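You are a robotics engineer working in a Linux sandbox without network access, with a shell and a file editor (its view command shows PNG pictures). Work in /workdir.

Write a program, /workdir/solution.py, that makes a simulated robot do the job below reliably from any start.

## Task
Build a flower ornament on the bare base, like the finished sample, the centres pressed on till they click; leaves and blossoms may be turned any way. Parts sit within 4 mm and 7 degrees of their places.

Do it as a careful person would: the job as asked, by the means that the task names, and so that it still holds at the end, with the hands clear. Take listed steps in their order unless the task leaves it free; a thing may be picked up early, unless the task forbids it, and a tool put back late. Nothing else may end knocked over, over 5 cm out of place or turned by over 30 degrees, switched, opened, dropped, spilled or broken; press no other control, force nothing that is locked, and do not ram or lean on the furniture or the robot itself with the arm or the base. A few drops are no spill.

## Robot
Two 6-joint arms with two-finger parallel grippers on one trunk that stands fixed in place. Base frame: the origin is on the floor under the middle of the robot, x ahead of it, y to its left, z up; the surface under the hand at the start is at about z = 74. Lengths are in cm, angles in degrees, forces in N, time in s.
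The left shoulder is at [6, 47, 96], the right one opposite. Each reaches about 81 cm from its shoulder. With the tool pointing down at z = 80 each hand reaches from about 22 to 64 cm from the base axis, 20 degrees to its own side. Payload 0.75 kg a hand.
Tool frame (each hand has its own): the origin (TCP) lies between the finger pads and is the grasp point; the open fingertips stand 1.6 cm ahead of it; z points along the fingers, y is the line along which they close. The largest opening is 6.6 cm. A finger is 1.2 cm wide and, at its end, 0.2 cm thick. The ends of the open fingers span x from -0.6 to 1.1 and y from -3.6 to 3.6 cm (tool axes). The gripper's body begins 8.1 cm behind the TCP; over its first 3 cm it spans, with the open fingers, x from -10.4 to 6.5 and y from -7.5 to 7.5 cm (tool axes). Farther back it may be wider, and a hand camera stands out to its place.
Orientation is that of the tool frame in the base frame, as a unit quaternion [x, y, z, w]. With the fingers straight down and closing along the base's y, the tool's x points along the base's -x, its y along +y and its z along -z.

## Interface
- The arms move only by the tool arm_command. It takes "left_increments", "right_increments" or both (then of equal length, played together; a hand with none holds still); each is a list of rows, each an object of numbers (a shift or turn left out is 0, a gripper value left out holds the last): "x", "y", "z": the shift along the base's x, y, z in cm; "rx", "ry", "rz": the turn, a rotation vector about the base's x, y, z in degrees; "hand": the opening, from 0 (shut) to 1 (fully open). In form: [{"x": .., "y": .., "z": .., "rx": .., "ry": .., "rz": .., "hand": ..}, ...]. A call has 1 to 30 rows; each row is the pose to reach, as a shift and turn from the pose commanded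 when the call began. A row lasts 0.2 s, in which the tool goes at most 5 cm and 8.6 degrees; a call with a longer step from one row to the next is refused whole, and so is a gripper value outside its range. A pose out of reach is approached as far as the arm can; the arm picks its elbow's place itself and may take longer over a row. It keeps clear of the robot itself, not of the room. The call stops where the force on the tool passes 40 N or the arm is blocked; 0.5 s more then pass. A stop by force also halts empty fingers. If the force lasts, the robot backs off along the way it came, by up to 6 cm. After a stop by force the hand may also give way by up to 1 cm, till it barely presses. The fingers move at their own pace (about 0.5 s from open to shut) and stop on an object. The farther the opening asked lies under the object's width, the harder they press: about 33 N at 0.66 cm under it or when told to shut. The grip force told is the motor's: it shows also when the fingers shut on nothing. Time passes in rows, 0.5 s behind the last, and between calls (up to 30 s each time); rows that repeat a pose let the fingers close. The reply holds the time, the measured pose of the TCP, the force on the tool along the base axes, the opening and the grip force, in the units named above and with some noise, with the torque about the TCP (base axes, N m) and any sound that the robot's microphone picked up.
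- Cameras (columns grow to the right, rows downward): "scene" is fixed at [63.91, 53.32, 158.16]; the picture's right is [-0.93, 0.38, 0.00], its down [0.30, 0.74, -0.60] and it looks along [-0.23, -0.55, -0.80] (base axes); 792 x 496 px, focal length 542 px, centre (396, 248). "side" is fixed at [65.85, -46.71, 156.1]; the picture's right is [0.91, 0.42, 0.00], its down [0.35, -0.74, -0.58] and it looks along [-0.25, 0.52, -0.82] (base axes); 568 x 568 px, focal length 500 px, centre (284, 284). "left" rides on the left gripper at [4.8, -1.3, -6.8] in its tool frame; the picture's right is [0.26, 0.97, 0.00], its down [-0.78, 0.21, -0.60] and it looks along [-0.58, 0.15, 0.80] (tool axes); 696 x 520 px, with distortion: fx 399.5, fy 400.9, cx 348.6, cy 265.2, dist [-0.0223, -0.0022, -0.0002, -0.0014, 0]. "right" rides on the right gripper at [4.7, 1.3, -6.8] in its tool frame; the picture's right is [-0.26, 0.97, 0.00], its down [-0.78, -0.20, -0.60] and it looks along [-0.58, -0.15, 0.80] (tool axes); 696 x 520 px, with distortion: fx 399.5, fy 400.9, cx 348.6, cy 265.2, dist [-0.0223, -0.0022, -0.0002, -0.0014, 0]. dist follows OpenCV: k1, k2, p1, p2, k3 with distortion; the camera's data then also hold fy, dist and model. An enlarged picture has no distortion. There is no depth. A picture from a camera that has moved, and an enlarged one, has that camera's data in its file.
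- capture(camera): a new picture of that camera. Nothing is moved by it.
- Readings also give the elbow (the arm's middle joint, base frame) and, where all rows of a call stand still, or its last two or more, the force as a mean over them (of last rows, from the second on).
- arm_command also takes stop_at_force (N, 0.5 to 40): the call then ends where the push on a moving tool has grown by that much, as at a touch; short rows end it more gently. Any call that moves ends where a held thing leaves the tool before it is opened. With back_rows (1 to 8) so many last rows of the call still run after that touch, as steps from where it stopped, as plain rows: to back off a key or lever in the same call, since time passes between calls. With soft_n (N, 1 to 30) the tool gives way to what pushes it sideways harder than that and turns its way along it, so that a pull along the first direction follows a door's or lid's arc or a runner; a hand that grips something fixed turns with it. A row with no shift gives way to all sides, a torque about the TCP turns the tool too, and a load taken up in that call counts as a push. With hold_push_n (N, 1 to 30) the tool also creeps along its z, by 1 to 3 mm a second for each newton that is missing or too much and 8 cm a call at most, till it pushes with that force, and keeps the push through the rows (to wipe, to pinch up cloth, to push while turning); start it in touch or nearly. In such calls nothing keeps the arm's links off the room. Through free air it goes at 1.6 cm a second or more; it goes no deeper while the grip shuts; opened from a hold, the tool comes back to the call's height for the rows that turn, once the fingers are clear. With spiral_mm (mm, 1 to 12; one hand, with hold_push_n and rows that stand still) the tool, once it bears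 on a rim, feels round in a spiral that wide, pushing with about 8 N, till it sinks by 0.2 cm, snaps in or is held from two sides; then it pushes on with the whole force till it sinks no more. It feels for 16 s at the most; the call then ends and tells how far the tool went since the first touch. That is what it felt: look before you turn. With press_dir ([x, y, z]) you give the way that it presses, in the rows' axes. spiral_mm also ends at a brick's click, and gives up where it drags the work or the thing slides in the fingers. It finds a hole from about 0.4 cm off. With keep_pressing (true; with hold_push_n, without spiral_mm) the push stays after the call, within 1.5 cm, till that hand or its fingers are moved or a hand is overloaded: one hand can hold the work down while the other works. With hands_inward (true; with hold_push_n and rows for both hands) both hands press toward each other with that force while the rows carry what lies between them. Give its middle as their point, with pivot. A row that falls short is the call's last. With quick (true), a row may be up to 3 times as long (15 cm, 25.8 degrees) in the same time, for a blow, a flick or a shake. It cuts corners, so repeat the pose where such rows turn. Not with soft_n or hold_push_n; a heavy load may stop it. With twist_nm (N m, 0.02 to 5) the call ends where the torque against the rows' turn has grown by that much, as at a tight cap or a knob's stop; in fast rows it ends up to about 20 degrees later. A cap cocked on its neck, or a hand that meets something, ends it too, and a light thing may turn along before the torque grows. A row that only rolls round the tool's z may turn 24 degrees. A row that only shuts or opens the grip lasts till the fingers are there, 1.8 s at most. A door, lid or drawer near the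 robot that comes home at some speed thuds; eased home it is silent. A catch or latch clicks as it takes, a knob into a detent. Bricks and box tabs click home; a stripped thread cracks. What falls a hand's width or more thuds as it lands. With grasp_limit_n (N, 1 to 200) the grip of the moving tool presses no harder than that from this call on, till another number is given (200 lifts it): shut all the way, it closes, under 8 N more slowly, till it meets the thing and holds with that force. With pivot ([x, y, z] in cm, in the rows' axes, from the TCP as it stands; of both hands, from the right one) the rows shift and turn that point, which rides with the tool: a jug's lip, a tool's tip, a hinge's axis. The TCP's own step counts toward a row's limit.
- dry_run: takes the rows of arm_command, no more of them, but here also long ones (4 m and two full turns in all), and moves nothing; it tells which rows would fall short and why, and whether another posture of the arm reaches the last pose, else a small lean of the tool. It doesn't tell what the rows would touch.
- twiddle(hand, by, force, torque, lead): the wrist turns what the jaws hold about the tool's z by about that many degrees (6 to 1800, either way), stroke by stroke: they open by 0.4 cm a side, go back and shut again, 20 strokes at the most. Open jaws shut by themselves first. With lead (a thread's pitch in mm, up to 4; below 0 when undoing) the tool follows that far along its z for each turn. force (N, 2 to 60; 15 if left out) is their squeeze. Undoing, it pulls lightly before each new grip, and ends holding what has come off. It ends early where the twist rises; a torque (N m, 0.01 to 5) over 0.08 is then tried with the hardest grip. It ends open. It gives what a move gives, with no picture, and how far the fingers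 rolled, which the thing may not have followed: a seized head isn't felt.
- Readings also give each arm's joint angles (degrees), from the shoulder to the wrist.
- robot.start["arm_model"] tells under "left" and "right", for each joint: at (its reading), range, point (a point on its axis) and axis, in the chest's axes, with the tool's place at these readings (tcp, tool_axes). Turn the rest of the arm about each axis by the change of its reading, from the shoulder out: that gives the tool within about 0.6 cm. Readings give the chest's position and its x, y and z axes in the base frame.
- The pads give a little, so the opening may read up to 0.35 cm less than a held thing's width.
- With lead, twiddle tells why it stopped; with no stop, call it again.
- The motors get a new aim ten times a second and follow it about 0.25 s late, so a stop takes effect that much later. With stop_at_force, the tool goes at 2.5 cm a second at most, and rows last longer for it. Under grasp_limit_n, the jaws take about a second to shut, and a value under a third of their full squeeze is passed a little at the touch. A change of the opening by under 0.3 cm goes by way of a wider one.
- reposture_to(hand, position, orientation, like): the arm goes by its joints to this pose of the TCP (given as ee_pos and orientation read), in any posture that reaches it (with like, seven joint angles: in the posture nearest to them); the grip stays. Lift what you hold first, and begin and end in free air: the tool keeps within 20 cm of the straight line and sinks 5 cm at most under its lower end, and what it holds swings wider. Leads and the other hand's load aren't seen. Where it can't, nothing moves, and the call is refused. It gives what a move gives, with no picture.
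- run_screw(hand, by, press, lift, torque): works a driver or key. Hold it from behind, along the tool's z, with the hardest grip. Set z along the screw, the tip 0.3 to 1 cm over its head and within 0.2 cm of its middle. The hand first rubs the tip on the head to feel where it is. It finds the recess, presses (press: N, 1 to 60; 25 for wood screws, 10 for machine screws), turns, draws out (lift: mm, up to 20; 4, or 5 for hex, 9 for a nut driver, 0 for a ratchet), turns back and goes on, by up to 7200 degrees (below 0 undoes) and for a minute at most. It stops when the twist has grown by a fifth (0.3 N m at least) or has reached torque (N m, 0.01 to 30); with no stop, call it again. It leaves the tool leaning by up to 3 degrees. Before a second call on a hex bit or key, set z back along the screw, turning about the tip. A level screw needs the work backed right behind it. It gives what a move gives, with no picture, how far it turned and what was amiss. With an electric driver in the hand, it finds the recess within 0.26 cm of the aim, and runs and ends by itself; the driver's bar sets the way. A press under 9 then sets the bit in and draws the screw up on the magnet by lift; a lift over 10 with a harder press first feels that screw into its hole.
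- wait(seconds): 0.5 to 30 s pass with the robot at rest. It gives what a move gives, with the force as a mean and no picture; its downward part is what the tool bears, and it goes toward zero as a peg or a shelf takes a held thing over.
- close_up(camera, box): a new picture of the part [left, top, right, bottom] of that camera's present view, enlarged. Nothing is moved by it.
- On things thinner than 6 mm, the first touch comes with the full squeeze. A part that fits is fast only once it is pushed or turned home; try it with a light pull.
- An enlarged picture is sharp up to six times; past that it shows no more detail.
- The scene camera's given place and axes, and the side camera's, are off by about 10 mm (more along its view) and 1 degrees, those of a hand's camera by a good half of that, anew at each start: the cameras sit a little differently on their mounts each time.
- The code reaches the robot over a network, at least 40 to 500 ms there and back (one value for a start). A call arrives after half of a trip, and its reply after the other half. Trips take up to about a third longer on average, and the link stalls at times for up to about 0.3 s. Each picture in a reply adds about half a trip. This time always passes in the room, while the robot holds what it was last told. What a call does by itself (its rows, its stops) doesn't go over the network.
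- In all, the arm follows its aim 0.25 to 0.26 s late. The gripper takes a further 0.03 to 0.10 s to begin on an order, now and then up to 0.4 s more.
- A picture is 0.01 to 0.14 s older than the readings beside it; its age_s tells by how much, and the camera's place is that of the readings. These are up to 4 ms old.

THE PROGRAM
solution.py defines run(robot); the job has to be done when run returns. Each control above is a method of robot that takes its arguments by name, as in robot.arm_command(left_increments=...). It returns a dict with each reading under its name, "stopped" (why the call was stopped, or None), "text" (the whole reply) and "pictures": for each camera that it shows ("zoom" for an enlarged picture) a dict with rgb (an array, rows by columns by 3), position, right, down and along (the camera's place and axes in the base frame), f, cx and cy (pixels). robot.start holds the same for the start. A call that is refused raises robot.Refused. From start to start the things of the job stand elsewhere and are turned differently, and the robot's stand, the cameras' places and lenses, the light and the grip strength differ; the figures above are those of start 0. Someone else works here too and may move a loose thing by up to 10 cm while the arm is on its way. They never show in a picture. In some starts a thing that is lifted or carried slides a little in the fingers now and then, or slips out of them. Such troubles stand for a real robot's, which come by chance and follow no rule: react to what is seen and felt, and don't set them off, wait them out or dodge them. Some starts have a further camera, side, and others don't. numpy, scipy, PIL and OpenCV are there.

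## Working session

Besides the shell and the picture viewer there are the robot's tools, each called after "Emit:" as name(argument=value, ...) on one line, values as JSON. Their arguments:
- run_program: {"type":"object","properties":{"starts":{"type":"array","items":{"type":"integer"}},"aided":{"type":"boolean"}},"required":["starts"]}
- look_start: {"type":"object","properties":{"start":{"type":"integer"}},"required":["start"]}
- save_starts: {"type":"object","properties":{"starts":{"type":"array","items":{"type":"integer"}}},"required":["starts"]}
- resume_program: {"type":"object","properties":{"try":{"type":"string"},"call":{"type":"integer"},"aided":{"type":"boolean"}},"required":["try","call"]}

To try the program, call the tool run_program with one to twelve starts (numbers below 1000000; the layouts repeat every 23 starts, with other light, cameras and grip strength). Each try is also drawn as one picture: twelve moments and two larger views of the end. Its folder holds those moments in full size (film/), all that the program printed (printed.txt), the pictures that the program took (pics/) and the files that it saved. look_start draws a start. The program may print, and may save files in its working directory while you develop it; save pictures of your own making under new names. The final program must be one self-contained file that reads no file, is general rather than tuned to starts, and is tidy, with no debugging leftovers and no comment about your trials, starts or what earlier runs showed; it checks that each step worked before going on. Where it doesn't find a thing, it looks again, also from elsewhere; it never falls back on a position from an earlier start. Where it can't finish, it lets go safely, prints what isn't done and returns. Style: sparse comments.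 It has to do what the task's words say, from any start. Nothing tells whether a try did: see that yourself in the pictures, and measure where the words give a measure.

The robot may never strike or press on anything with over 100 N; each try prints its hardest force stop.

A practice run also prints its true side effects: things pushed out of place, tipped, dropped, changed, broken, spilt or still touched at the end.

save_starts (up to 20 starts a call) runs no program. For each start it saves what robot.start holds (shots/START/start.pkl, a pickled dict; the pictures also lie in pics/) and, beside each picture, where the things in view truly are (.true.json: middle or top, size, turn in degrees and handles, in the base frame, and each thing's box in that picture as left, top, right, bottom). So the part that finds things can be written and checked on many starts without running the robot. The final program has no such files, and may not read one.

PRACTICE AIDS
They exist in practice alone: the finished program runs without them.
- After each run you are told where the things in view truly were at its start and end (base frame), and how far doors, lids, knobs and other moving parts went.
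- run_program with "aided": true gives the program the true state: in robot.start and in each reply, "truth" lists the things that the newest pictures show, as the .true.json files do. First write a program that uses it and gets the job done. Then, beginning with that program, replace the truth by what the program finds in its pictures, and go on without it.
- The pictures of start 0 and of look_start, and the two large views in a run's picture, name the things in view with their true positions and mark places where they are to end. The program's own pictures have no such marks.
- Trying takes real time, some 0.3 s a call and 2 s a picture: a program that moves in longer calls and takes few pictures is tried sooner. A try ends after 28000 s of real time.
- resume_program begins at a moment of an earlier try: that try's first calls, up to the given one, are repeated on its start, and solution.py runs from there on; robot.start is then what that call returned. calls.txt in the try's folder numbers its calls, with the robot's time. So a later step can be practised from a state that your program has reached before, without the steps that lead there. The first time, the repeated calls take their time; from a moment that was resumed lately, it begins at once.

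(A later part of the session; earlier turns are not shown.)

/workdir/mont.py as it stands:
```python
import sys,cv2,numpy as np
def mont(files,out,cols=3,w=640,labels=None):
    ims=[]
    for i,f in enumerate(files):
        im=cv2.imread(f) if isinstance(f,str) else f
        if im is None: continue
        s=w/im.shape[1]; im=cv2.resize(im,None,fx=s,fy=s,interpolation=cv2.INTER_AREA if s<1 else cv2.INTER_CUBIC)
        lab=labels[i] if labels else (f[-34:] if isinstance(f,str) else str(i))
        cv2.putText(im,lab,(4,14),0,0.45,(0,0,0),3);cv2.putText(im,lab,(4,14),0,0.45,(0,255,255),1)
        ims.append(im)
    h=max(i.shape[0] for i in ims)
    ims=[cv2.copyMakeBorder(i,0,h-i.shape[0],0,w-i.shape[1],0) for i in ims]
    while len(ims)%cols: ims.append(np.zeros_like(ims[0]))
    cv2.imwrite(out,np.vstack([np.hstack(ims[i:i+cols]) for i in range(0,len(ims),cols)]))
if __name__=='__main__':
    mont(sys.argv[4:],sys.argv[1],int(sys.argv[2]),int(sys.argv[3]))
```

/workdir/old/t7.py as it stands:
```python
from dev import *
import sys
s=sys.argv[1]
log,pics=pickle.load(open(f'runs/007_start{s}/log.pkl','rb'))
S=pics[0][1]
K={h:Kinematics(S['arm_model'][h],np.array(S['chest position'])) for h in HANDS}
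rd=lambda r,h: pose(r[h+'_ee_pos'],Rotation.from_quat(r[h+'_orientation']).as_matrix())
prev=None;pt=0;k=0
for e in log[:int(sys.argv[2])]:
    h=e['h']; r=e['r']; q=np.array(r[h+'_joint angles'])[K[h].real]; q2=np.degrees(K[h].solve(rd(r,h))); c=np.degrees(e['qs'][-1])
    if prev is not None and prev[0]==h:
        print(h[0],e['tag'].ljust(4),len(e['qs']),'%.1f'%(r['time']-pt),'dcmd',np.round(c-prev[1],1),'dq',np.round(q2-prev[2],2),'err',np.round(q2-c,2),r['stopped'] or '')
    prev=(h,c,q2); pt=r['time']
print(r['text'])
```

```bash
cd /workdir && cat src/55_bench.py
```

```text
# ---------------------------------------------------------------- what is on the table

SURE = 0.8
KIT = ([("blossom", colour) for _, _, colour in FLOWERS] + [("heart", colour) for _, colour in HEARTS]
       + [("leaf", "green"), ("centre", "yellow")])


class Bench:
    """The cameras, the arms, and all that is known of the things on the table."""

    def __init__(self, robot):
        self.robot, self.lenses = robot, robot.start["pictures"]
        self.arms = [Arm(robot, hand) for hand in HANDS]
        self.gain = {name: white_balance(picture) for name, picture in self.lenses.items()}
        self.fixed = {name: Body(camera_pose(p), doubt(1.2, 1.2)) for name, p in self.lenses.items() if name not in HANDS}
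        self.base, self.stand = None, Body(pose([0, 0, 77.3]), shape=STAND)
        self.pegs, self.sample, self.sockets, self.parts, self.planned, self.tried = [], [], [], [], [], []
        self.lookouts = {arm: lookouts(arm) for arm in self.arms}

    def other(self, arm):
        return self.arms[arm is self.arms[0]]

    def loose(self):
        return [part for part in self.parts if part.parent is None]

    def things(self):
        return [self.stand] + ([self.base] if self.base else []) + self.pegs + self.sample + self.sockets + self.parts

    def look(self, eye, points=None):
        """A view from an arm or from a fixed camera, enlarged on these points."""
        riding = isinstance(eye, Arm)
        name = eye.hand if riding else eye
        lens = self.lenses[name]
        size = np.array(lens["rgb"].shape[1::-1])
        low, width = np.zeros(2), size
        if points is not None:
            local = apply(inverse(eye.T @ eye.mount if riding else self.fixed[eye].T), points)
            uv = [lens["cx"], lens["cy"]] + lens["f"] * local[:, :2] / np.maximum(local[:, 2:], 1)
            uv = np.clip(uv, 0, size)
            width = np.clip((np.ptp(uv, axis=0) / size).max(), 1 / 6, 1) * size
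            low = np.clip((uv.min(0) + uv.max(0) - width) / 2, 0, size - width)
        picture = self.robot.close_up(camera=name, box=[int(v) for v in (*low, *(low + width))])["pictures"]["zoom"]
        if riding:
            eye.read = camera_pose(picture) @ inverse(eye.nominal_mount)
        blockers = self.blockers()
        return View(picture, Body(eye.mount, None, eye.frame) if riding else self.fixed[eye], self.gain[name], blockers)

    def blockers(self):
        arms = [body for arm in self.arms for body in arm.bodies()]
        return arms + [Twin(body) if any(body is arm.held for arm in self.arms) else body for body in self.things()]

    # moving

    def room(self, arm, opening=None, without=(), alone=False, other_also_at=()):
        other = self.other(arm)
        bodies = [body for body in self.things() + self.planned if body is not arm.held and body not in without]
        balls = np.zeros((0, 4)) if alone else np.vstack([arm_balls(other, q, 1.0) for q in (other.joints, *other_also_at)])
        load = None if arm.held is None or arm.held in without else arm.held.shape.balls.copy()
        if load is not None:
            load[:, :3] = apply(arm.held.local, load[:, :3])
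        return Room(arm, bodies, balls, arm.opening if opening is None else opening, load)

    def travel(self, arm, joints, opening=None, rest=2):
        """Takes an arm to a posture, clear of all things; the other arm makes way if it has to."""
        self.make_way(arm, [joints])
        for attempt in range(2):
            way = self.room(arm, max(arm.opening, opening or 0)).route(arm.joints, joints)
            if way is not None:
                reply = arm.follow([q for via in way for q in (via, via)] + [joints], opening, rest)
                if reply["stopped"]:
                    raise Failed("the arm was stopped: " + str(reply["stopped"]))
                return
            if attempt == 0:
                self.park(self.other(arm))
        raise Failed("no free way")

    def make_way(self, arm, postures):
        """Parks the other arm if it stands near one of these postures."""
        other = self.other(arm)
        mine, others = np.vstack([arm_balls(arm, q, 0) for q in postures]), arm_balls(other, other.joints, 0)
        if (np.linalg.norm(mine[:, None, :3] - others[:, :3], axis=2) - mine[:, 3:] - others[:, 3]).min() < 2.5:
            self.park(other)

    def park(self, arm):
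        home = rest_posture(arm)
        if np.abs(arm.joints - home).max() > 0.15:
            way = self.room(arm).route(arm.joints, home)
            if way is None:
                raise Failed("no free way")
            arm.follow([q for via in way for q in (via, via)] + [home])

    # finding the base, and learning the arms' errors from it

    def find_base(self, views):
        """Tells the bare base from the sample by its flowers, and its front from its back by its holes."""
        about, slabs = pose(R=yawed(180)), []
        for eye, wide in views:
            for guess in slab_guesses(wide):
                view = self.look(eye, apply(guess, BASE.cloud * [1.3, 1.8, 1]))
                view.camera, view.blockers = Body(view.camera.T), []
                slab = Body(guess, doubt((2, 2, 1), (1.2, 1.2, 6)), None, BASE, "clay")
                scan(view, slab, 3, range(-9, 10, 3))
                fit([(view, slab)], (1, 0.6, 0.4, 0.25, 0.15))
                flowers, T = max(((bloom(wide, T), T) for T in (slab.T, slab.T @ about)), key=lambda pair: pair[0])
                if flowers < 0.3:
                    slab.local = slab.prior = max(slab.T, slab.T @ about, key=lambda T: hole_darkness(view, T))
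                    fit([(view, slab)], (0.25, 0.15, 0.1))
                    T = slab.T
                share, length = agreement(view, slab)
                slabs.append((share * min(length, 80), flowers, pose([*T[:2, 3], TABLE], yawed(heading(T[:3, 0]))), view))
                log("slab", eye if isinstance(eye, str) else eye.hand, T[:3, 3], heading(T[:3, 0]), share, length, flowers)  #D
        slabs.sort(key=lambda slab: -slab[0])
        sample = next((T for score, flowers, T, _ in slabs if flowers >= 0.3 and score > 12), None)
        if sample is not None:
            self.sample = ornament(sample)
        bare = [T for score, flowers, T, _ in slabs if flowers < 0.3 and score > 32
                and (sample is None or flat(T[:3, 3] - sample[:3, 3]) > 9)]
        return bare[0] if bare else None

    def set_base(self, T):
        if self.base is None:
            self.base = Body(T, None, None, BASE, "clay")
            self.pegs = [Body(pose([*peg, BASE_TOP]), None, self.base, PEG, "wood") for peg, _ in HEARTS]
        self.base.local, self.base.prior = T.copy(), T.copy()

    def register(self, view, covariance, radius):
        """Fits the view's camera to the base; tells whether the base was well seen."""
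        camera, view.camera = view.camera, Body(view.camera.T, covariance)
        base = Body(self.base.T, None, None, BASE, "clay")
        blockers, view.blockers = view.blockers, [b for b in view.blockers if b is not self.base]
        if camera.parent:
            view.blockers = [Body(inverse(camera.local), None, view.camera, b.shape) for b in blockers if b.parent is camera.parent]
        scan(view, base, radius)
        fit([(view, base)], (1.2, 0.8, 0.5, 0.3, 0.15, 0.08, 0.05))
        share, length = agreement(view, base)
        log("  register", share, length)  #D
        view.blockers = blockers
        if share < 0.6 or length < 25:
            view.camera = camera
        return view.camera is not camera

    def calibrate(self):
        """Shows the base to each hand camera from many postures; gives those views."""
        calibration, views = Calibration(self.arms, self.base.T), []
        for arm in self.arms:
            pictures, good = [], 0
            for joints in base_lookouts(self.lookouts[arm], self.base.T, arm.joints):
                self.travel(arm, joints)
                view = self.look(arm)
                pictures.append(view.picture)
                views.append((view, arm, arm.read, arm.q))
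                if self.register(view, doubt(2, 4), 6 if good < 3 else 2.5):
                    calibration.add_view(arm, view.picture, view.camera)
                    good += 1
                view.cache.clear()
                if len(pictures) % 4 == 0:
                    share, camera = fit_fingers(arm, pictures, arm.opening)
                    log("  fingers", share)  #D
                    if share > 0.5:
                        calibration.add_fingers(arm, camera)
                if good:
                    left = calibration.solve()
                    log("  left", left)  #D
                    self.set_base(calibration.base)
                if good >= 7 and len(pictures) % 4 == 0 and arm in calibration.fingers:
                    break
            log("fix", np.degrees(arm.fix[:10]), arm.fix[10:13], np.degrees(arm.fix[13:]))  #D
            self.park(arm)
            if good < 4:
                raise Failed(f"the {arm.hand} camera did not make out the base")
        for view, arm, read, q in views:
            frame = Body(arm.true(read, q))
            view.camera, view.blockers = Body(arm.mount, None, frame), [Body(np.eye(4), None, frame, gripper(arm.opening))]
        return [view for view, *_ in views]

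    # finding the loose parts

    def taken(self, place):
        """Whether a place lies under the base or the sample."""
        return any(np.all(np.abs(apply(inverse(slab.T), place)[:2]) < [14.5, 5.8]) for slab in [self.base] + self.sample[:1])

    def lying_at(self, place):
        return [p for p in self.loose() if p.flat and flat(p.T[:3, 3] - place) < 1.6 + 0.5 * p.shape.radius]

    def lacking(self):
        """The flat parts of the kit that are not all known for sure."""
        return [(kind, colour) for kind, colour in KIT if (4 if kind in ("leaf", "centre") else 1)
                > sum(p.kind == kind and p.colour == colour and (p.score > SURE or p.parent is not None) for p in self.parts)]

    def detect(self, view):
        """Adds the lacking flat parts that a view shows."""
        view = copy.copy(view)
        view.camera = Body(view.camera.T)
        view.blockers = [b for b in view.blockers if b.shape.balls.size == 0] + [b for b in self.things() if b.parent or not b.flat]
        for kind, colour in self.lacking():
            spots = np.reshape(spots_of(view, kind, colour), (-1, 3))
            for spot, behind in zip(spots, hidden(view, None, spots + 0.7 * UP)):
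                px = view.f / view.project(spot)[1]
                tried = sum(c == colour and flat(at - spot) < 1.5 and px < 1.4 * then for c, at, then in self.tried)
                if behind or tried >= 3 or self.taken(spot) or any(p.score > SURE for p in self.lying_at(spot)):
                    continue
                self.tried.append((colour, spot, px))
                part = Part(kind, colour, pose(spot))
                if scan(view, part, 1.3, all_turns(part)) > 0.3:
                    fit([(view, part)], (0.3, 0.2, 0.12, 0.08))
                    part.score = likelihood(view, part) * min(1, 0.5 + px / 22)
                log("  spot", kind, colour, part.T[:2, 3], heading(part.T[:3, 0]), px, part.score)  #D
                near = self.lying_at(part.T[:3, 3])
                if part.score > max([0.5] + [p.score for p in near]):
                    self.parts = [p for p in self.parts if p not in near] + [part]
        view.cache.clear()

    def detect_stems(self, views):
        """Replaces the stems that are taken to stand in the rack by those that the views show."""
        lengths = [n for n in STEMS if not any(p.length == n and p.parent for p in self.parts)]
        self.parts = [p for p in self.parts if p.parent or not p.length]
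        found = []
        for spot in stem_spots(views):
            if self.taken(spot):
                continue
            ends = spot + np.outer([BASE_TOP, 16], UP)
            best = sorted((v for v in views if v.inside(v.project(ends)[0], 5).all() and v.project(ends)[1].min() > 5),
                          key=lambda v: -np.linalg.norm(np.subtract(*v.project(ends)[0])))[:4]
            best = [copy.copy(view) for view in best]
            for view in best:
                view.camera = Body(view.camera.T, doubt(0.1, 0.1))
                view.blockers = [Body(pose(spot), shape=SOCKET), self.base] + [b for b in view.blockers if b.shape.balls.size == 0]
            for length in lengths if best else ():
                stem = Part("stem", "green", pose(spot + FOOT * UP), length)
                fit([(view, stem) for view in best], (0.5, 0.3, 0.2, 0.1))
                stem.score = mean_agreement(best, stem)[0]
                log("  stem", spot, length, stem.T[:2, 3], stem.score, len(best))  #D
                found.append(stem)
            for view in best:
                view.cache.clear()
        for stem in sorted(found, key=lambda s: -s.score):
            if stem.score > 0.45 and not any(p.length and (p.length == stem.length or flat(p.T[:3, 3] - stem.T[:3, 3]) < 2.5) for p in self.parts):
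                self.parts.append(stem)
        stems = [p.T[:3, 3] * [1, 1, 0] + TABLE * UP for p in self.loose() if p.length]
        if len(stems) > 1:
            along = heading(stems[0] - max(stems, key=lambda p: flat(p - stems[0])))
            self.sockets = [Body(pose(p, yawed(along)), shape=SOCKET) for p in stems]

    def tiles(self, name):
        """Enlarged views that together cover the table, as far as a fixed camera sees it."""
        for x, y in itertools.product((32, 61), (-28, 0, 28)):
            tile = np.array([(x + i * 18, y + j * 17.5, TABLE) for i in (-1, 1) for j in (-1, 1)])
            if self.lacking():
                yield self.look(name, tile)

    def survey(self):
        for arm in self.arms:
            self.park(arm)
        wide = [(name, self.look(name)) for name in self.fixed]
        T = self.find_base(wide)
        for arm in self.arms * 2:
            if T is None:
                self.travel(arm, base_lookouts(self.lookouts[arm], pose([50, 0, TABLE]), arm.joints)[1 + len(wide)])
                wide.append((arm, self.look(arm)))
                T = self.find_base(wide[-1:])
                self.park(arm)
        if T is None:
            raise Failed("the bare base was not found")
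        self.set_base(T)
        views = self.calibrate()
        for name in self.fixed:
            view = self.look(name, apply(self.base.T, BASE.cloud * [1.4, 2, 1]))
            if self.register(view, doubt(1.2, 1.2), 5):
                self.fixed[name].local = view.camera.T
        self.detect_stems(views + [view for eye, view in wide if eye in self.fixed])
        for view in views:
            self.detect(view)
        for view in itertools.chain(*map(self.tiles, self.fixed)):
            self.detect(view)


def ornament(T):
    """The bodies of a finished ornament at this pose."""
    bodies = [Body(T, shape=BASE)] + [Body(T @ pose([*peg, BASE_TOP]), shape=SHAPES["heart"]) for peg, _ in HEARTS]
    for hole, length, _ in FLOWERS:
        bodies.append(Body(T @ pose([*hole, FOOT]), shape=STEMS[length]))
        bodies += [Body(T @ pose([*hole, FOOT + length - down]), shape=SHAPES[kind])
                   for kind, down in (("blossom", COLLAR), ("blossom", SHOULDER), ("centre", SHOULDER - BLOSSOM_HEIGHT))]
    return bodies


def lookouts(arm):
    """Postures high over the table, each with its camera's pose."""
    found = []
    for far, side, height, tilt, turned in itertools.product(range(26, 70, 8), range(-10, 101, 12), (97, 104), (-20, 0, 20, 40), (-35, 0, 35)):
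        azimuth = arm.kin.side * side
        place = arm.kin.shoulder * [1, 1, 0] + far * toward(azimuth) + height * UP
        if place[0] < 18 or place[0] > 60 or abs(place[1]) > 45:
            continue
        T = pose(place, tool_axes(azimuth + turned, tilt))
        joints = arm.kin.solve(T)
        if ease(arm.kin, joints) > -1.2:
            found.append((joints, T @ arm.mount))
    return found


def in_sight(camera, points):
    """Which points a hand camera shows, clear of its own hand, and how far off they are."""
    local = apply(inverse(camera), points)
    x, y = (local[..., k] / np.maximum(local[..., 2], 0.1) for k in (0, 1))
    return (np.abs(x) < 0.82) & (y > -0.6) & (y < 0.1), np.linalg.norm(local, axis=-1)


def base_lookouts(postures, base, now):
    """Postures that show the base and differ as much as they can, in batches of four that are quick to visit."""
    points, pool = apply(base, BASE.cloud), []
    for joints, camera in postures:
        seen, far = in_sight(camera, points)
        if seen.mean() > 0.7 and far.mean() < 46:
            pool.append(joints)
    chosen = [min(pool, key=lambda q: np.abs(q - np.mean(pool, 0)).sum())]
    while len(chosen) < 12:
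        chosen.append(max(pool, key=lambda q: min(np.linalg.norm((q - c) * [2, 2, 2, 1, 1, 0.5]) for c in chosen)))
    tour = chosen[:1]
    for batch in (chosen[1:8], chosen[8:]):
        while batch:
            tour.append(batch.pop(int(np.argmin([np.abs(q - tour[-1]).max() for q in batch]))))
    return tour
```

```bash
cd /workdir && cat src/60_planning.py
```

```text
# ---------------------------------------------------------------- choosing how to hold and to place

PAD = np.array([0.55, 0, 1.35])
FINGER_ENDS = np.array([(0.92, 0, 1.66), (-0.08, 0, 1.66)])
NEVER = -50.0


class Seat:
    """A place for a part: its pose on the base, on a stem's seat or on the table, how far it slides on, and how far in a close fit."""

    def __init__(self, kind, colour, on, local, travel, length=None):
        self.kind, self.colour, self.on, self.local, self.travel, self.length = kind, colour, on, local, travel, length
        self.part, self.turns = None, kind != "heart" and on is not None
        self.rim = travel - SHOULDER * (kind == "leaf" and on is not None)

    @property
    def host(self):
        return self.on.part if isinstance(self.on, Seat) else self.on

    @property
    def T(self):
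        return self.local if self.on is None else (self.host or self.on).T @ self.local

    def __str__(self):
        flower = self.on if isinstance(self.on, Seat) else self
        return f"the {self.colour} heart" if self.kind == "heart" else f"the {self.kind} of the {flower.length} cm stem"


def seats_on(base):
    seats = [Seat("heart", colour, base, pose([*peg, BASE_TOP]), PEG_TOP - BASE_TOP) for peg, colour in HEARTS]
    for hole, length, colour in FLOWERS:
        stem = Seat("stem", "green", base, pose([*hole, FOOT]), BASE_TOP - FOOT, length)
        seats += [stem, Seat("leaf", "green", stem, pose([0, 0, length - COLLAR]), COLLAR),
                  Seat("blossom", colour, stem, pose([0, 0, length - SHOULDER]), SHOULDER),
                  Seat("centre", "yellow", stem, pose([0, 0, length - SHOULDER + BLOSSOM_HEIGHT]), SHOULDER - BLOSSOM_HEIGHT)]
    return seats


def holds(part):
    """Ways to take hold: the direction of approach in the part's frame, where along it the pads touch, and a merit."""
    if part.kind == "blossom":
        return [(36 * k, 0.57 * (-1) ** k, 0.0) for k in range(10)]
    if part.kind == "leaf":
        return [(end + off, 0.0, -min(2.5, (off / 35) ** 2)) for end in (0, 180) for off in (0, 14, -14, 27, -27, 38, -38, 50, -50, 63, -63, 77, -77, 90)]
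    if part.kind == "heart":
        ways = ((90, 0.64, 10), (-90, -0.64, 10), (42, -0.39, 14), (138, -0.39, 14), (-138, 0.39, 14), (-42, 0.39, 14))
        return ([(along + k * play, at, -0.8 * abs(k)) for along, at, play in ways for k in (0, 1, -1)]
                + [(end + off, 0.0, -3.0) for end in (0, 180) for off in (-16, 16, 68, -68)])
    return [(along, 0.0, 0.0) for along in range(0, 360, 12)]


def tilts(part):
    """How the fingers may lean, each with its merit."""
    if part.length:
        return [(tilt, -((tilt - 40) / 45) ** 2) for tilt in (15, 27, 38, 47, 55, 63, 72, 82)]
    return [(tilt, -((tilt - 24) / 24) ** 2) for tilt in (0, 10, 19, 26, 32, 37, 42, 48)]


def grasp(part, hold, tilt):
    """The tool's pose in the part's frame, and the width between the fingers."""
    along, at, _ = hold
    R = tool_axes(along, tilt)
    if part.length:
        return pose((part.length - 3.7) * UP - R @ PAD, R), 1.17
    across = np.vstack(part.shape.pieces) @ R[:, 1]
    place = at * toward(along) + (across.max() + across.min()) / 2 * R[:, 1] - R @ PAD
    place[2] = (0.3 if part.kind == "centre" else 0.16) - (FINGER_ENDS @ R[2]).min()
    return pose(place, R), float(np.ptp(across))


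def opening_for(width):
    return min(6.6, width + 1.4)


def merit(room, T, near=None):
    """How good a pose is to work in: 0 at best, under NEVER where it will not do."""
    joints = room.arm.kin.solve(T, near)
    comfort = ease(room.arm.kin, joints)
    if comfort < NEVER:
        return comfort
    gap = room.clearance(joints, 1.2)
    return -99.0 if gap < 0.1 else comfort - 2.5 * ramp(gap, 1.3, 0.1) ** 2


def lookout_over(room, T):
    """A posture back from a grasp, from which the hand camera shows the part."""
    along = toward(heading(T[:3, 1]) - 90)
    slope = np.degrees(np.arctan2(-T[2, 2], T[:3, 2] @ along)) - 36
    for more, far in ((22, 7.5), (36, 7.5), (10, 7.5), (48, 7.5), (30, 5.0), (55, 5.0)):
        rise = np.radians(slope + more)
        joints = room.arm.kin.solve(shifted(T, far * (np.sin(rise) * UP - np.cos(rise) * along)), room.arm.kin.solve(T))
        if ease(room.arm.kin, joints, 0) > NEVER and room.clearance(joints) > 0.8:
            return joints


class Planner:
    """Weighs the ways in which one part can be taken to its seat."""

    def __init__(self, bench, part, seat):
        self.bench, self.part, self.seat = bench, part, seat
        self.rooms, self.grasps = {}, {}

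    def grasp(self, hold, tilt):
        if (hold, tilt) not in self.grasps:
            self.grasps[hold, tilt] = grasp(self.part, hold, tilt)
        return self.grasps[hold, tilt]

    def room(self, arm, width, seat=None):
        key = (arm, round(width, 1), seat)
        if key not in self.rooms:
            self.rooms[key] = self.bench.room(arm, opening_for(width), [self.part] + own_bodies(self.bench, seat), alone=True)
        return self.rooms[key]

    def taking(self, arm, hold, tilt, T):
        inside, width = self.grasp(hold, tilt)
        room = self.room(arm, width)
        value = merit(room, T @ inside)
        if value > NEVER:
            value = min(value, merit(room, shifted(T @ inside, 3 * UP)))
        return value if value > NEVER and lookout_over(room, T @ inside) is not None else -99.0

    def putting(self, arm, hold, tilt, seat):
        inside, width = self.grasp(hold, tilt)
        return placement(self.room(arm, width, seat), inside, seat)[0]

    def takings(self):
        """For each arm and tilt, the best few holds on the part where it is."""
        for arm, (tilt, liking) in itertools.product(self.bench.arms, tilts(self.part)):
            found = [(self.taking(arm, hold, tilt, self.part.T) + hold[2] + liking, hold) for hold in holds(self.part)]
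            for value, hold in sorted(found, reverse=True)[:6 if self.part.kind == "heart" else 1]:
                if value > NEVER:
                    yield value, arm, hold, tilt

    def best(self):
        """The merit, arm, hold and tilt of the best way, and where it puts the part: on its seat, or down on the way."""
        takings = sorted(self.takings(), key=lambda way: -way[0])
        ways = [(value + self.putting(arm, hold, tilt, self.seat), arm, hold, tilt, self.seat) for value, arm, hold, tilt in takings]
        if max([way[0] for way in ways], default=-99) < -3.2:
            ways += self.relays(takings[:10])
        return max([way for way in ways if way[0] > NEVER], key=lambda way: way[0], default=None)

    def relays(self, takings):
        last = [(self.putting(arm, hold, tilt, self.seat) + hold[2] + liking, arm, hold, tilt) for arm in self.bench.arms
                for tilt, liking in tilts(self.part) for hold in holds(self.part)[:1 if self.seat.turns else None]]
        last = sorted((way for way in last if way[0] > NEVER), key=lambda way: -way[0])[:4]
        for stop in self.stops() if last else ():
            there = max([(value + self.putting(arm, hold, tilt, stop), arm, hold, tilt) for value, arm, hold, tilt in takings],
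                        key=lambda way: way[0], default=[-99])
            if there[0] > NEVER:
                on = max(value + self.taking(arm, other, tilt, stop.T) + (other[2] if self.seat.turns else 0) for value, arm, hold, tilt in last
                         for other in (holds(self.part) if self.seat.turns else [hold]))
                yield (0.6 * (there[0] + on) - 2.2 if on > NEVER else -99, *there[1:], stop)

    def stops(self):
        """Places to put the part down on the way: empty holes for a stem, free spots on the table for the others."""
        bench, part = self.bench, self.part
        if part.length:
            stems = [p.T[:3, 3] for p in bench.parts if p.length]
            stops = [Seat("stem", "green", bench.base, pose([*hole, FOOT]), BASE_TOP - FOOT, part.length) for hole, n, _ in FLOWERS if n != part.length]
            return [stop for stop in stops if min(flat(stop.T[:3, 3] - at) for at in stems) > 2]
        balls = balls_of([body for body in bench.things() if body is not part])
        grid = table_grid(1.0).reshape(-1, 3)
        grid = grid[(grid[:, 0] > 22) & (grid[:, 0] < 58) & (np.abs(grid[:, 1]) < 25)]
        gap = np.array([(np.linalg.norm(balls[:, :2] - spot[:2], axis=1) - balls[:, 3]).min() for spot in grid]) - part.shape.radius
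        worth = np.where(gap > 1, np.minimum(gap, 3.5) - 0.1 * np.linalg.norm((grid[:, :2] - [30, 0]) * [0.7, 1], axis=1), -99)
        spots = []
        while len(spots) < 6 and worth.max() > NEVER:
            spots.append(grid[np.argmax(worth)])
            worth[np.linalg.norm(grid - spots[-1], axis=1) < 7] = -99
        turns = {"heart": range(0, 360, 20), "leaf": range(0, 180, 15), "blossom": (0, 12, 24), "centre": (0,)}[part.kind]
        stops = [Seat(part.kind, part.colour, None, pose(spot, yawed(yaw)), 0.0) for spot in spots for yaw in turns]
        for stop in stops:
            stop.turns = part.kind == "centre"
        return stops


def own_bodies(bench, seat):
    """What the fingers straddle or just clear, by design, when they work at a seat."""
    if seat is None or seat.on is None:
        return []
    if seat.kind == "heart":
        return [min(bench.pegs, key=lambda peg: flat(peg.T[:3, 3] - seat.T[:3, 3]))]
    return [p for p in bench.parts if p is seat.host or (p.parent is seat.host and seat.host is not bench.base and seat.host)]


def placement(room, inside, seat):
    """The merit of the best turn for a part on its seat, and that turn; inside is the tool's pose in the part's frame."""
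    T, best = seat.T, (-99.0, 0.0)
    natural = radial(room.arm, T[:3, 3]) + 90 - heading((T @ inside)[:3, 1])
    for yaw in natural + np.arange(-72, 73, 9) if seat.turns else (0.0,):
        tool = T @ pose(R=yawed(yaw)) @ inside
        value = merit(room, tool)
        if value > best[0]:
            near = room.arm.kin.solve(tool)
            value = min([value] + [merit(room, shifted(tool, up * UP), near) for up in (seat.travel / 2 + 0.5, seat.travel + 2)])
            best = max(best, (value, yaw))
    return best
```

```bash
cd /workdir && cat src/70_handling.py x4.py devtail.py build.py ed.py
```

```text
# ---------------------------------------------------------------- taking a part

class Gone(Failed):
    """A part is not where it was taken to be."""


def forget(bench, part, why):
    bench.parts.remove(part)
    for arm in bench.arms:
        arm.held = None if arm.held is part else arm.held
    return Gone(f"the {part.colour} {part.kind} {why}")


def locate(bench, arm, part, radius, earlier=()):
    """Fits a part that is not held to a new picture of the hand camera."""
    view = bench.look(arm)
    if radius:
        scan(view, part, radius, (0, -12, 12) if PERIOD[part.kind] else (0,))
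    matches = fit([(view, part)], (0.5, 0.3, 0.2, 0.12, 0.08, 0.05), earlier)
    share, length = agreement(view, part)
    log("  locate", part.kind, part.T[:3, 3], heading(part.T[:3, 0]), share, length, "anchor", difference(arm.anchor.prior, arm.anchor.T)[:3])  #D
    show("locate", view, [part])  #D
    view.cache.clear()
    if share < 0.55 or length < 2 * part.shape.radius ** 0.5:
        raise forget(bench, part, "is not where it was")
    return matches


def check_hold(bench, arm, play):
    """Measures how the held part sits in the fingers; it may have shifted by so many cm."""
    part = arm.held
    if arm.opening > 0.4:
        view = bench.look(arm)
        before = part.local
        part.assume(before, doubt(play, (12 * play, 12 * play, 40 * play)))
        scan(view, part, 3 * play, np.arange(-60, 61, 10) * (1 if part.kind == "leaf" else 0.4) if PERIOD[part.kind] else (0,))
        fit([(view, part)], (0.4, 0.25, 0.15, 0.08, 0.05))
        share, length = agreement(view, part)
        log("  hold", arm.opening, difference(before, part.local) * [1, 1, 1, 57, 57, 57], share, length)  #D
        show("hold", view, [part])  #D
        if share > 0.5:
            return
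        part.local = before
        raise Failed("the part does not sit in the fingers as it should")
    raise forget(bench, part, "is not in the fingers")


def take(bench, arm, part, hold, tilt):
    inside, width = grasp(part, hold, tilt)
    opening, planned = opening_for(width), part.T
    lookout = lookout_over(bench.room(arm, opening, [part], alone=True), planned @ inside)
    bench.make_way(arm, [lookout, arm.kin.solve(planned @ inside)])
    bench.travel(arm, lookout, opening)
    part.assume(part.local, doubt((0.8, 0.8, 0.06), (0.5, 0.5, 10)))
    matches = locate(bench, arm, part, 2.5)
    if flat(part.T[:3, 3] - planned[:3, 3]) > 1.5:
        raise Failed("the part has shifted")

    def goal():
        return inverse(arm.bias) @ part.T @ inside

    arm.slide(shifted(goal(), 2.2 * UP), rest=2)
    locate(bench, arm, part, 0, matches)
    arm.settle(shifted(goal(), 1.6 * UP), PAD, 0.3, 1.0, tries=2)
    arm.slide(goal(), step=0.4, rest=1)
    miss = arm.settle(goal(), PAD, 0.25, 0.15, tries=2)
    log("  at part", miss)  #D
    arm.grip(0)
    log("  width", arm.opening, width)  #D
    local = inverse(arm.bias @ arm.T) @ part.T
    depth = BASE_TOP - FOOT if part.length else 0.0
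    arm.held, part.parent, part.seat = part, arm.frame, None
    part.local = shifted(local, [0, inverse(inside)[1, 3] - local[1, 3], 0])
    arm.bodies()
    arm.slide(shifted(arm.T, (depth + 2.5) * UP), step=0.6, rest=1)
    check_hold(bench, arm, 0.25)


# ---------------------------------------------------------------- lining a part up with its seat

class Sighting:
    """Views of a held part and of its seat, fitted together."""

    def __init__(self, bench, arm, seat):
        self.bench, self.arm, self.seat, self.part = bench, arm, seat, arm.held
        self.matches, self.lines, self.eyes = [], [], []
        self.fixed = {name: Body(camera.T, doubt(0.3, 0.05)) for name, camera in bench.fixed.items()}
        self.targets = own_bodies(bench, seat) + [bench.base] * (seat.on is bench.base)
        self.part.assume(self.part.local, doubt(0.12, (1.5, 1.5, 3)))
        for body in self.targets:
            if body is not bench.base:
                body.assume(body.local, doubt(0.04, (1.5, 1.5, 3) if isinstance(body, Part) else 0.1))

    @property
    def mouth(self):
        return apply(self.seat.T, self.seat.travel * UP)

    def frame(self):
        own = apply(self.part.T, self.part.shape.cloud)
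        return np.vstack([own, self.mouth + corners(np.array([-3.5, -3.5, -5.5]), np.array([3.5, 3.5, 1]))])

    def promise(self, camera, blockers):
        """From 0 to 1, how much a camera at this pose would show of the part and the seat where they meet."""
        view = View(dict(rgb=np.zeros((300, 400, 0)), f=260, cx=200, cy=150), Body(camera), np.ones(3), blockers)
        view.camera.local = camera @ pose(R=swing(UP, apply(inverse(camera), self.mouth)))
        view.f = 12 * np.linalg.norm(camera[:3, 3] - self.mouth)
        lengths = []
        for bodies, around in (([self.part], self.part.T[:3, 3]), (self.targets, self.mouth)):
            points = np.vstack([outline(view, body, 3.0)[0] for body in bodies])
            lengths.append(0.25 * np.sum(np.linalg.norm(points - around, axis=1) < 3.4))
        return min(1.0, min(lengths) / 5)

    def look(self, eye):
        view = self.bench.look(eye, None if eye is self.arm else self.frame())
        view.camera = self.fixed.get(eye, view.camera)
        held = Twin(self.part)
        movable = {b.origin: b.local for body in [held, view.camera] + self.targets for b in body.chain()}
        pairs = [(view, body) for body in [held] + self.targets]
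        slack = (0.25, 0.15, 0.08, 0.05) if eye in self.eyes else (0.8, 0.55, 0.35, 0.2, 0.12, 0.08, 0.05)
        matches = fit(pairs, slack, self.matches)
        overall = [agreement(*pair) for pair in pairs]
        near = [agreement(view, held, held.T[:3, 3])] + [agreement(view, body, self.mouth) for body in self.targets]
        seen = [share * length for share, length in near]
        good = overall[0][0] > 0.5 and seen[0] > 2 and sum(seen[1:]) > max(2, 0.5 * sum(length for _, length in near[1:]))
        log("  sight", getattr(eye, "hand", eye), np.ravel(overall), np.array(seen), good, "off", self.offset(), "hand", difference(self.part.prior, self.part.local) * [1, 1, 1, 57, 57, 57], "lean", np.degrees(self.seat.T[:2, 2]))  #D
        show("sight", view, [held] + self.targets)  #D
        view.cache.clear()
        if good or (eye is self.arm and overall[0][0] > 0.5):
            self.matches += [m for m in matches if good or m["body"] is held]
        else:
            for body, local in movable.items():
                body.local = local
        if good:
            self.lines.append(unit(self.mouth - view.camera.T[:3, 3]))
            self.eyes += [eye] * (eye not in self.eyes)
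        return good

    @staticmethod
    def vagueness(lines):
        """How ill these lines of sight fix a level offset: 1 for two at right angles, more for worse."""
        lines = [line for i, line in enumerate(lines) if all(angle_between(line, other) > 8 for other in lines[:i])]
        grip = sum((np.eye(3) - np.outer(line, line) for line in lines), 0.01 * np.eye(3))
        return np.linalg.eigvalsh(np.linalg.inv(grip)[:2, :2])[-1]

    def watcher_posture(self):
        """Where the other hand's camera adds most to what has been seen."""
        bench, mouth, found = self.bench, self.mouth, []
        watcher = bench.other(self.arm)
        lowered = self.arm.kin.solve(shifted(self.arm.T, self.seat.T[:3, 3] - self.part.T[:3, 3]), self.arm.joints)
        room = bench.room(watcher, other_also_at=[q for q in [lowered] if q is not None])
        postures = [watcher.joints]
        for side, rise, far in itertools.product(range(-60, 61, 15), (14, 26, 38, 50), (22, 30, 40)):
            azimuth = radial(watcher, mouth) + side
            place = mouth + far * (np.sin(np.radians(rise)) * UP - np.cos(np.radians(rise)) * toward(azimuth))
            R = tool_axes(azimuth - 0.3 * side, 66 - rise)
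            postures.append(watcher.kin.solve(pose(place - R @ watcher.mount[:3, 3], R)))
        for joints in postures:
            comfort = ease(watcher.kin, joints, 0)
            if comfort > NEVER:
                camera = watcher.kin.forward(joints) @ watcher.mount
                seen, far = in_sight(camera, np.array([mouth, self.part.T[:3, 3]]))
                line = unit(mouth - camera[:3, 3])
                if seen.all() and camera[2, 3] > TABLE + 12 and room.clearance(joints) > 2.5:
                    gain = np.log(self.vagueness(self.lines + [line])) if self.lines else 0.0
                    found.append((0.5 * comfort - gain - far[0] / 60 - 0.4 * np.abs(joints - watcher.joints).max(), joints, camera))
        blockers = [b for b in bench.blockers() if b.parent is not watcher.frame and b.shape is not LINK]
        found = sorted(found, key=lambda way: -way[0])[:25]
        found = [(value + 2.5 * self.promise(camera, blockers), joints) for value, joints, camera in found]
        if not found:
            raise Failed("no place to watch from")
        return max(found, key=lambda way: way[0])[1]

    def gather(self):
        """Looks till the part's offset from its seat is known in both level directions."""
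        bench, watcher = self.bench, self.bench.other(self.arm)
        self.look(self.arm)
        for name, camera in self.fixed.items():
            if self.promise(camera.T, bench.blockers()) > 0.7:
                self.look(name)
        for _ in range(3):
            if self.vagueness(self.lines) < 2.5:
                return
            joints = self.watcher_posture()
            if np.abs(joints - watcher.joints).max() > 0.01:
                bench.travel(watcher, joints)
            self.look(watcher)
        if self.vagueness(self.lines) > 8:
            raise Failed("the part could not be seen well against its seat")

    def again(self):
        return [self.look(eye) for eye in self.eyes]

    def offset(self):
        """Where the part is now, in the seat's frame."""
        self.arm.bodies()
        return apply(inverse(self.seat.T), self.part.T[:3, 3])

    def goal(self, height, yaw):
        """The tool's pose, by the readings, that holds the part in line with its seat and so far over it."""
        return inverse(self.arm.bias) @ self.seat.T @ pose(height * UP, yawed(yaw)) @ inverse(self.part.local)


# ---------------------------------------------------------------- putting a part on

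def thread(sight, yaw):
    """Brings the part over the rim of its seat and dips it, till it goes in."""
    arm, seat = sight.arm, sight.seat
    mouth = sight.part.local[:3, 3]
    if seat.rim < seat.travel:
        arm.slide(sight.goal(seat.travel + 0.5, yaw), step=0.5, rest=1)
        arm.settle(sight.goal(seat.travel + 0.5, yaw), mouth, 0.15, 0.3)
    for attempt in range(6):
        hover = seat.rim + 0.3
        arm.slide(sight.goal(hover, yaw), step=0.4, rest=1)
        if attempt % 2 == 0:
            sight.again()
        arm.settle(sight.goal(hover, yaw), mouth, 0.07, 0.2, tries=4)
        before = sight.offset()
        arm.slide(sight.goal(seat.rim - 0.55, yaw), step=0.25, rest=1, touch=True)
        log("  dip", before - seat.rim * UP, sight.offset() - seat.rim * UP, arm.force)  #D
        if sight.offset()[2] < seat.rim - 0.25:
            return True
    return False


def lower(sight, yaw):
    """Slides the part down to its seat in short goes, so that it can't be forced where it sticks."""
    for _ in range(8):
        height = sight.offset()[2]
        sight.arm.slide(sight.goal(max(-0.15, height - 1.1), yaw), step=0.4, rest=1, touch=True)
        log("  lower", sight.offset(), sight.arm.force)  #D
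        if sight.offset()[2] < 0.12 or sight.offset()[2] > height - 0.1:
            break
    return sight.offset()[2] < 0.25


def click_home(sight):
    for newtons in (10, 20, 30):
        lowest, sounds = sight.arm.press(np.linspace(0, newtons, 6)[1:])
        log("  press", newtons, apply(inverse(sight.seat.T), (sight.arm.bias @ lowest @ sight.part.local)[:3, 3]), sight.offset(), [l for l in sounds.splitlines() if "sound" in l or "click" in l or "stop" in l])  #D
        if "click" in sounds:
            return True
    return False


def release(bench, arm, seat):
    part = arm.held
    arm.bodies()
    T = part.T
    arm.grip(opening_for(arm.opening + 0.1))
    arm.held, part.parent = None, seat.host
    yaw = heading((inverse(seat.T) @ T)[:3, 0])
    part.local = seat.local @ pose(R=yawed(yaw)) if seat.on else pose([*T[:2, 3], TABLE], yawed(heading(T[:3, 0])))
    arm.slide(shifted(arm.T, (seat.travel + 2) * UP), step=0.6)


def put(bench, arm, seat):
    part = arm.held
    room = bench.room(arm, opening_for(arm.opening), [part] + own_bodies(bench, seat), alone=True)
    value, yaw = placement(room, inverse(part.local), seat)
    if value < NEVER:
        raise Failed("the part can't be put on as it is held")
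    seated = seat.T @ pose(R=yawed(yaw)) @ inverse(part.local)
    above = arm.kin.solve(shifted(seated, (seat.travel + 1.6) * UP))
    bench.make_way(arm, [above, arm.kin.solve(seated)])
    bench.travel(arm, above)
    check_hold(bench, arm, 0.15)
    if seat.on is None:
        seated = seat.T @ pose(R=yawed(yaw)) @ inverse(part.local)
        arm.slide(shifted(seated, -0.15 * UP), step=0.3, rest=1, touch=True)
    else:
        sight = Sighting(bench, arm, seat)
        sight.gather()
        if not thread(sight, yaw):
            raise Failed("the part did not go on")
        lower(sight, yaw)
        if seat.kind == "centre":
            click_home(sight)
        sight.again()  #D
    release(bench, arm, seat)

def true_at(name,near):
    T=[t for t in _STATE.get('truth',[]) if name in t['name']]
    return min(T,key=lambda t:flat(np.array(t['centre'])-near),default=None)
def run(robot):
    b=Bench(robot); b.survey()
    for p in b.parts: log('part',p.kind,p.colour,p.length,p.T[:2,3],heading(p.T[:3,0]),p.score)
    for seat in seats_on(b.base)[:10]:
        for leg in range(4):
            P=[p for p in b.parts if p.seat is None and p.score>0.6 and (p.kind,p.colour,p.length)==(seat.kind,seat.colour,seat.length)]
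            W=[(Planner(b,p,seat).best(),p) for p in P]; W=[w for w in W if w[0]]
            if not W: log('NO WAY',seat); break
            (val,arm,hold,tilt,to),p=max(W,key=lambda w:w[0][0])
            log('JOB',seat,val,arm.hand,hold,tilt,to is seat,p.T[:3,3])
            try:
                take(b,arm,p,hold,tilt); put(b,arm,to)
            except Failed as e:
                log('FAILED',e); print('failed',seat,e)
                if arm.held: return
                continue
            if to is seat: p.seat=seat; seat.part=p; break
        if seat.part is None and seat.kind=='stem': break


# ---- development only
import pickle, time, traceback
np.set_printoptions(precision=2, suppress=True, linewidth=200)
_LOG = None
_STATE = dict(calls=0, time=0.0, pic=0)
def log(*a):
    global _LOG
    if _LOG is None: _LOG = open('log.txt', 'w')
    print('[%d %.0f]' % (_STATE['calls'], _STATE['time']), *[('%.2f' % x if isinstance(x, (float, np.floating)) else x) for x in a], file=_LOG, flush=True)
def draw(view, bodies, scale=1):
    im = np.clip(view.picture['rgb'] * view.gain * 255, 0, 255).astype(np.uint8)[..., ::-1].copy()
    if scale != 1: im = cv2.resize(im, None, fx=scale, fy=scale, interpolation=cv2.INTER_CUBIC)
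    for b in bodies:
        P, uv, n, h = outline(view, b, 5.0)
        for u, k in zip(uv, h): cv2.circle(im, tuple(np.round(((u + .5) * scale - .5) * 16).astype(int).tolist()), 13, (0, 255, 255) if k else (255, 255, 0), -1, cv2.LINE_AA, 4)
    return im
def show(tag, view, bodies):
    import os
    os.makedirs('dbg', exist_ok=True)
    _STATE['pic'] += 1
    cv2.imwrite('dbg/%04d_%03d_%s.jpg' % (_STATE['calls'], _STATE['pic'], tag), draw(view, bodies), [1, 88])
class Recorder:
    def __init__(self, robot):
        self._r, self.start, self.Refused = robot, robot.start, robot.Refused
        self._f = open('rec.pkl', 'wb'); pickle.dump(robot.start, self._f)
    def __getattr__(self, name):
        def call(**kw):
            r = getattr(self._r, name)(**kw)
            _STATE['calls'] += 1; _STATE['time'] = r.get('time', _STATE['time']); _STATE['last'] = r
            if r.get('truth'): _STATE['truth'] = r['truth']
            slim = dict(r, pictures={k: dict(p, rgb=None) for k, p in r.get('pictures', {}).items()})
            pickle.dump((name, kw, slim), self._f); self._f.flush()
            return r
        return call
_run = run
def run(robot):
    t = time.process_time()
    try: _run(Recorder(robot))
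    except Exception: log(traceback.format_exc()); print(traceback.format_exc()[-600:])
    log('cpu', time.process_time() - t)
import glob,sys,re
src=''.join(open(f).read() for f in sorted(glob.glob('/workdir/src/*.py')))
if len(sys.argv)>1 and sys.argv[1]=='final':
    src=''.join(l for l in src.splitlines(True) if not l.rstrip().endswith('#D'))
else:
    for f in sys.argv[1:]: src+=open(f).read()
    src+=open('/workdir/devtail.py').read()
compile(src,'solution.py','exec')
open('/workdir/solution.py','w').write(src); print(len(src.splitlines()),'lines')
def sub(f,a,b):
    f='/workdir/src/'+[x for x in sorted(__import__('os').listdir('/workdir/src')) if x.startswith(f)][0] if f[0].isdigit() else f
    s=open(f).read(); assert s.count(a)==1,(f,a,s.count(a)); open(f,'w').write(s.replace(a,b))
def between(f,a,b,new):
    f='/workdir/src/'+[x for x in sorted(__import__('os').listdir('/workdir/src')) if x.startswith(f)][0]
    s=open(f).read(); i=s.index(a); j=s.index(b,i) if b else len(s); open(f,'w').write(s[:i]+new+s[j:])
```

```bash
cd /workdir && cat dev.py t3.py t7.py | head -220; ls runs/016/*; grep -n "JOB\|dip\|lower\|press\|FAIL" runs/016/*12*/log.txt | head -80
```

```text
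import glob,json,pickle,sys,os
exec(''.join(open(f).read() for f in sorted(glob.glob('/workdir/src/*.py'))))
if 'run' not in globals(): run=None
exec(open('/workdir/devtail.py').read())
_LOG=sys.stdout
from mont import mont
def truth(s):
    T={}
    for k in (s%23,s%23+23):
      for f in glob.glob(f'/workdir/shots/{k}/pics/*.true.json'):
        for t in json.load(open(f))['things']: T[(t['name'],tuple(t['centre']))]=t
    return list(T.values())
def tbase(s):
    t=[t for t in truth(s) if 'base' in t['name']][0]; return pose(t['centre'][:2]+[74],yawed(t['yaw']))
def u8(im): return np.clip(im*255,0,255).astype(np.uint8)[...,::-1].copy()
def records(d):
    f=open(d+'/rec.pkl','rb'); S=pickle.load(f); L=[]
    while True:
        try: L.append(pickle.load(f))
        except Exception: return S,L
class Replay:
    """Gives back the recorded replies of a run, in order; skips pictures that are not asked for."""
    class Refused(Exception): pass
    def __init__(self,d):
        self.d=d; self.start,self.L=records(d); self.i=0
        F=sorted(glob.glob(d+'/pics/*_zoom.png'),key=lambda f:int(os.path.basename(f).split('_')[0]))
        self.files=dict(zip([i for i,l in enumerate(self.L) if l[0]=='close_up'],F))
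    def reply(self,i):
        r=self.L[i][2]; _STATE['calls']=i+1; _STATE['time']=r.get('time',_STATE['time'])
        if r.get('truth'): _STATE['truth']=r['truth']
        return dict(r,pictures={c:dict(p,rgb=cv2.imread(self.files[i])[...,::-1].copy()) for c,p in r['pictures'].items()})
    def __getattr__(self,name):
        def call(**kw):
            while self.L[self.i][0]!=name or self.L[self.i][1].get('camera')!=kw.get('camera'):
                assert self.L[self.i][0]=='close_up',(self.i,self.L[self.i][0],name)
                self.i+=1
            self.i+=1
            return self.reply(self.i-1)
        return call
class Mock:
    class Refused(Exception): pass
    def __init__(self,s): self.start=pickle.load(open(f'/workdir/shots/{s}/start.pkl','rb'))
def plot(series,w=620,h=400,title=''):
    im=np.full((h,w,3),255,np.uint8); Y=np.concatenate([np.ravel(s) for s in series]); lo,hi=Y.min()-1e-6,Y.max()+1e-6; cols=[(0,0,0),(0,0,220),(0,160,0),(220,0,0),(0,180,220),(200,0,200),(180,180,0),(120,120,120)]
    st=10**np.floor(np.log10((hi-lo)/2))
    for g in np.arange(np.ceil(lo/st)*st,hi,st):
        y=int(h-10-(g-lo)/(hi-lo)*(h-30)); cv2.line(im,(0,y),(w,y),(225,225,225)); cv2.putText(im,'%g'%round(g,4),(2,y),0,.35,(0,0,0))
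    for s,c in zip(series,cols):
        p=np.column_stack([np.linspace(30,w-5,len(s)),h-10-(np.array(s)-lo)/(hi-lo)*(h-30)]).astype(np.int32); cv2.polylines(im,[p],False,c,1,cv2.LINE_AA)
        for u in p: cv2.circle(im,tuple(u.tolist()),2,c,-1)
    cv2.putText(im,title,(60,14),0,.5,(0,0,0)); return im
def quiet():
    global _LOG,show
    _LOG=open('/dev/null','w'); show=lambda *a:None
from dev import *
import time
def fake(s):
    b=Bench(Mock(s)); b.set_base(tbase(s)); n={'shortest':9.6,'short':11.6,'tall':13.6,'tallest':15.6}
    for a in b.arms:
        q=rest_posture(a); a.q=q; a.read=a.kin.forward(q)
    for t in truth(s):
        w=t['name'].split(); T=pose(t['centre'][:2]+[74],yawed(t['yaw']))
        if 'stem' in w:
            b.parts.append(Part('stem','green',shifted(T,FOOT*UP),n[w[0]])); b.sockets.append(Body(T,shape=SOCKET))
        for k in SHAPES:
            if k in w: b.parts.append(Part(k,{'leaf':'green','centre':'yellow'}.get(k,w[0]),T))
    p=b.lenses['scene']; v=View(p,Body(camera_pose(p)),b.gain['scene'])
    G=[max((G,G@pose(R=yawed(180))),key=lambda G:bloom(v,G)) for G in slab_guesses(v)]; G=[g for g in G if g[0,3]>62 and abs(g[1,3])<30]
    if G: b.sample=ornament(G[0])
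    return b
if __name__=='__main__':
  for s in map(int,sys.argv[1:]):
    b=fake(s); t=time.time(); out=[]
    for seat in seats_on(b.base):
        tag=''
        for leg in range(3):
            P=[p for p in b.parts if p.seat is None and (p.kind,p.colour,p.length)==(seat.kind,seat.colour,seat.length)]
            if not P: tag='?'; break
            W=[(Planner(b,p,seat).best(),p) for p in P]; W=[w for w in W if w[0]]
            if not W: tag+='NONE(%s)'%P[0].T[:2,3].round(); break
            (val,arm,hold,tilt,to),p=max(W,key=lambda w:w[0][0])
            pl=Planner(b,p,to); ins,w=pl.grasp(hold,tilt); yaw=placement(pl.room(arm,w,to),ins,to)[1]
            tag+='%s%d:%.1f%s'%(arm.hand[0].upper(),tilt,val,'' if to is seat else '>')
            p.parent=to.host; p.local=to.local@pose(R=yawed(yaw))
            if to is seat: p.seat=seat; seat.part=p; break
        if seat.part is None:
            if P: b.parts.remove(P[0])
            p=Part(seat.kind,seat.colour,seat.local,seat.length); p.parent=seat.host; p.seat=seat; seat.part=p; b.parts.append(p)
        out.append(seat.kind[0]+' '+tag)
    print(s,'%.0fs'%(time.time()-t),' | '.join(out),flush=True)
from t3 import *
import os
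def fake2(s):
    b=fake(s); d='runs/013_start%d/survey.pkl'%s
    if os.path.exists(d):
        for k,c,l,T,sc in pickle.load(open(d,'rb'))['parts']:
            if k=='centre' and sc>0.55 and T[1,3]>-15 and not b.lying_at(T[:3,3]): b.parts.append(Part(k,c,T))
    return b
if __name__=='__main__':
  for s in map(int,sys.argv[1:]):
    b=fake2(s); t=time.time(); out=[]
    for p in b.loose():
        if not p.flat: continue
        b.planned=[]; now=max(Planner(b,p,None).takings(),key=lambda w:w[0],default=None)
        b.planned=ornament(b.base.T)[1:]; late=max(Planner(b,p,None).takings(),key=lambda w:w[0],default=None)
        f=lambda w:'-' if w is None else '%s%d:%.1f'%(w[1].hand[0].upper(),w[3],w[0])
        if late is None or late[0]<-2: out.append('%s(%.0f,%.0f) %s/%s'%(p.kind[0],*p.T[:2,3],f(now),f(late)))
    print(s,'%.0fs'%(time.time()-t),' | '.join(out),flush=True)ls: cannot access 'runs/016/*': No such file or directory
grep: runs/016/*12*/log.txt: No such file or directory
```

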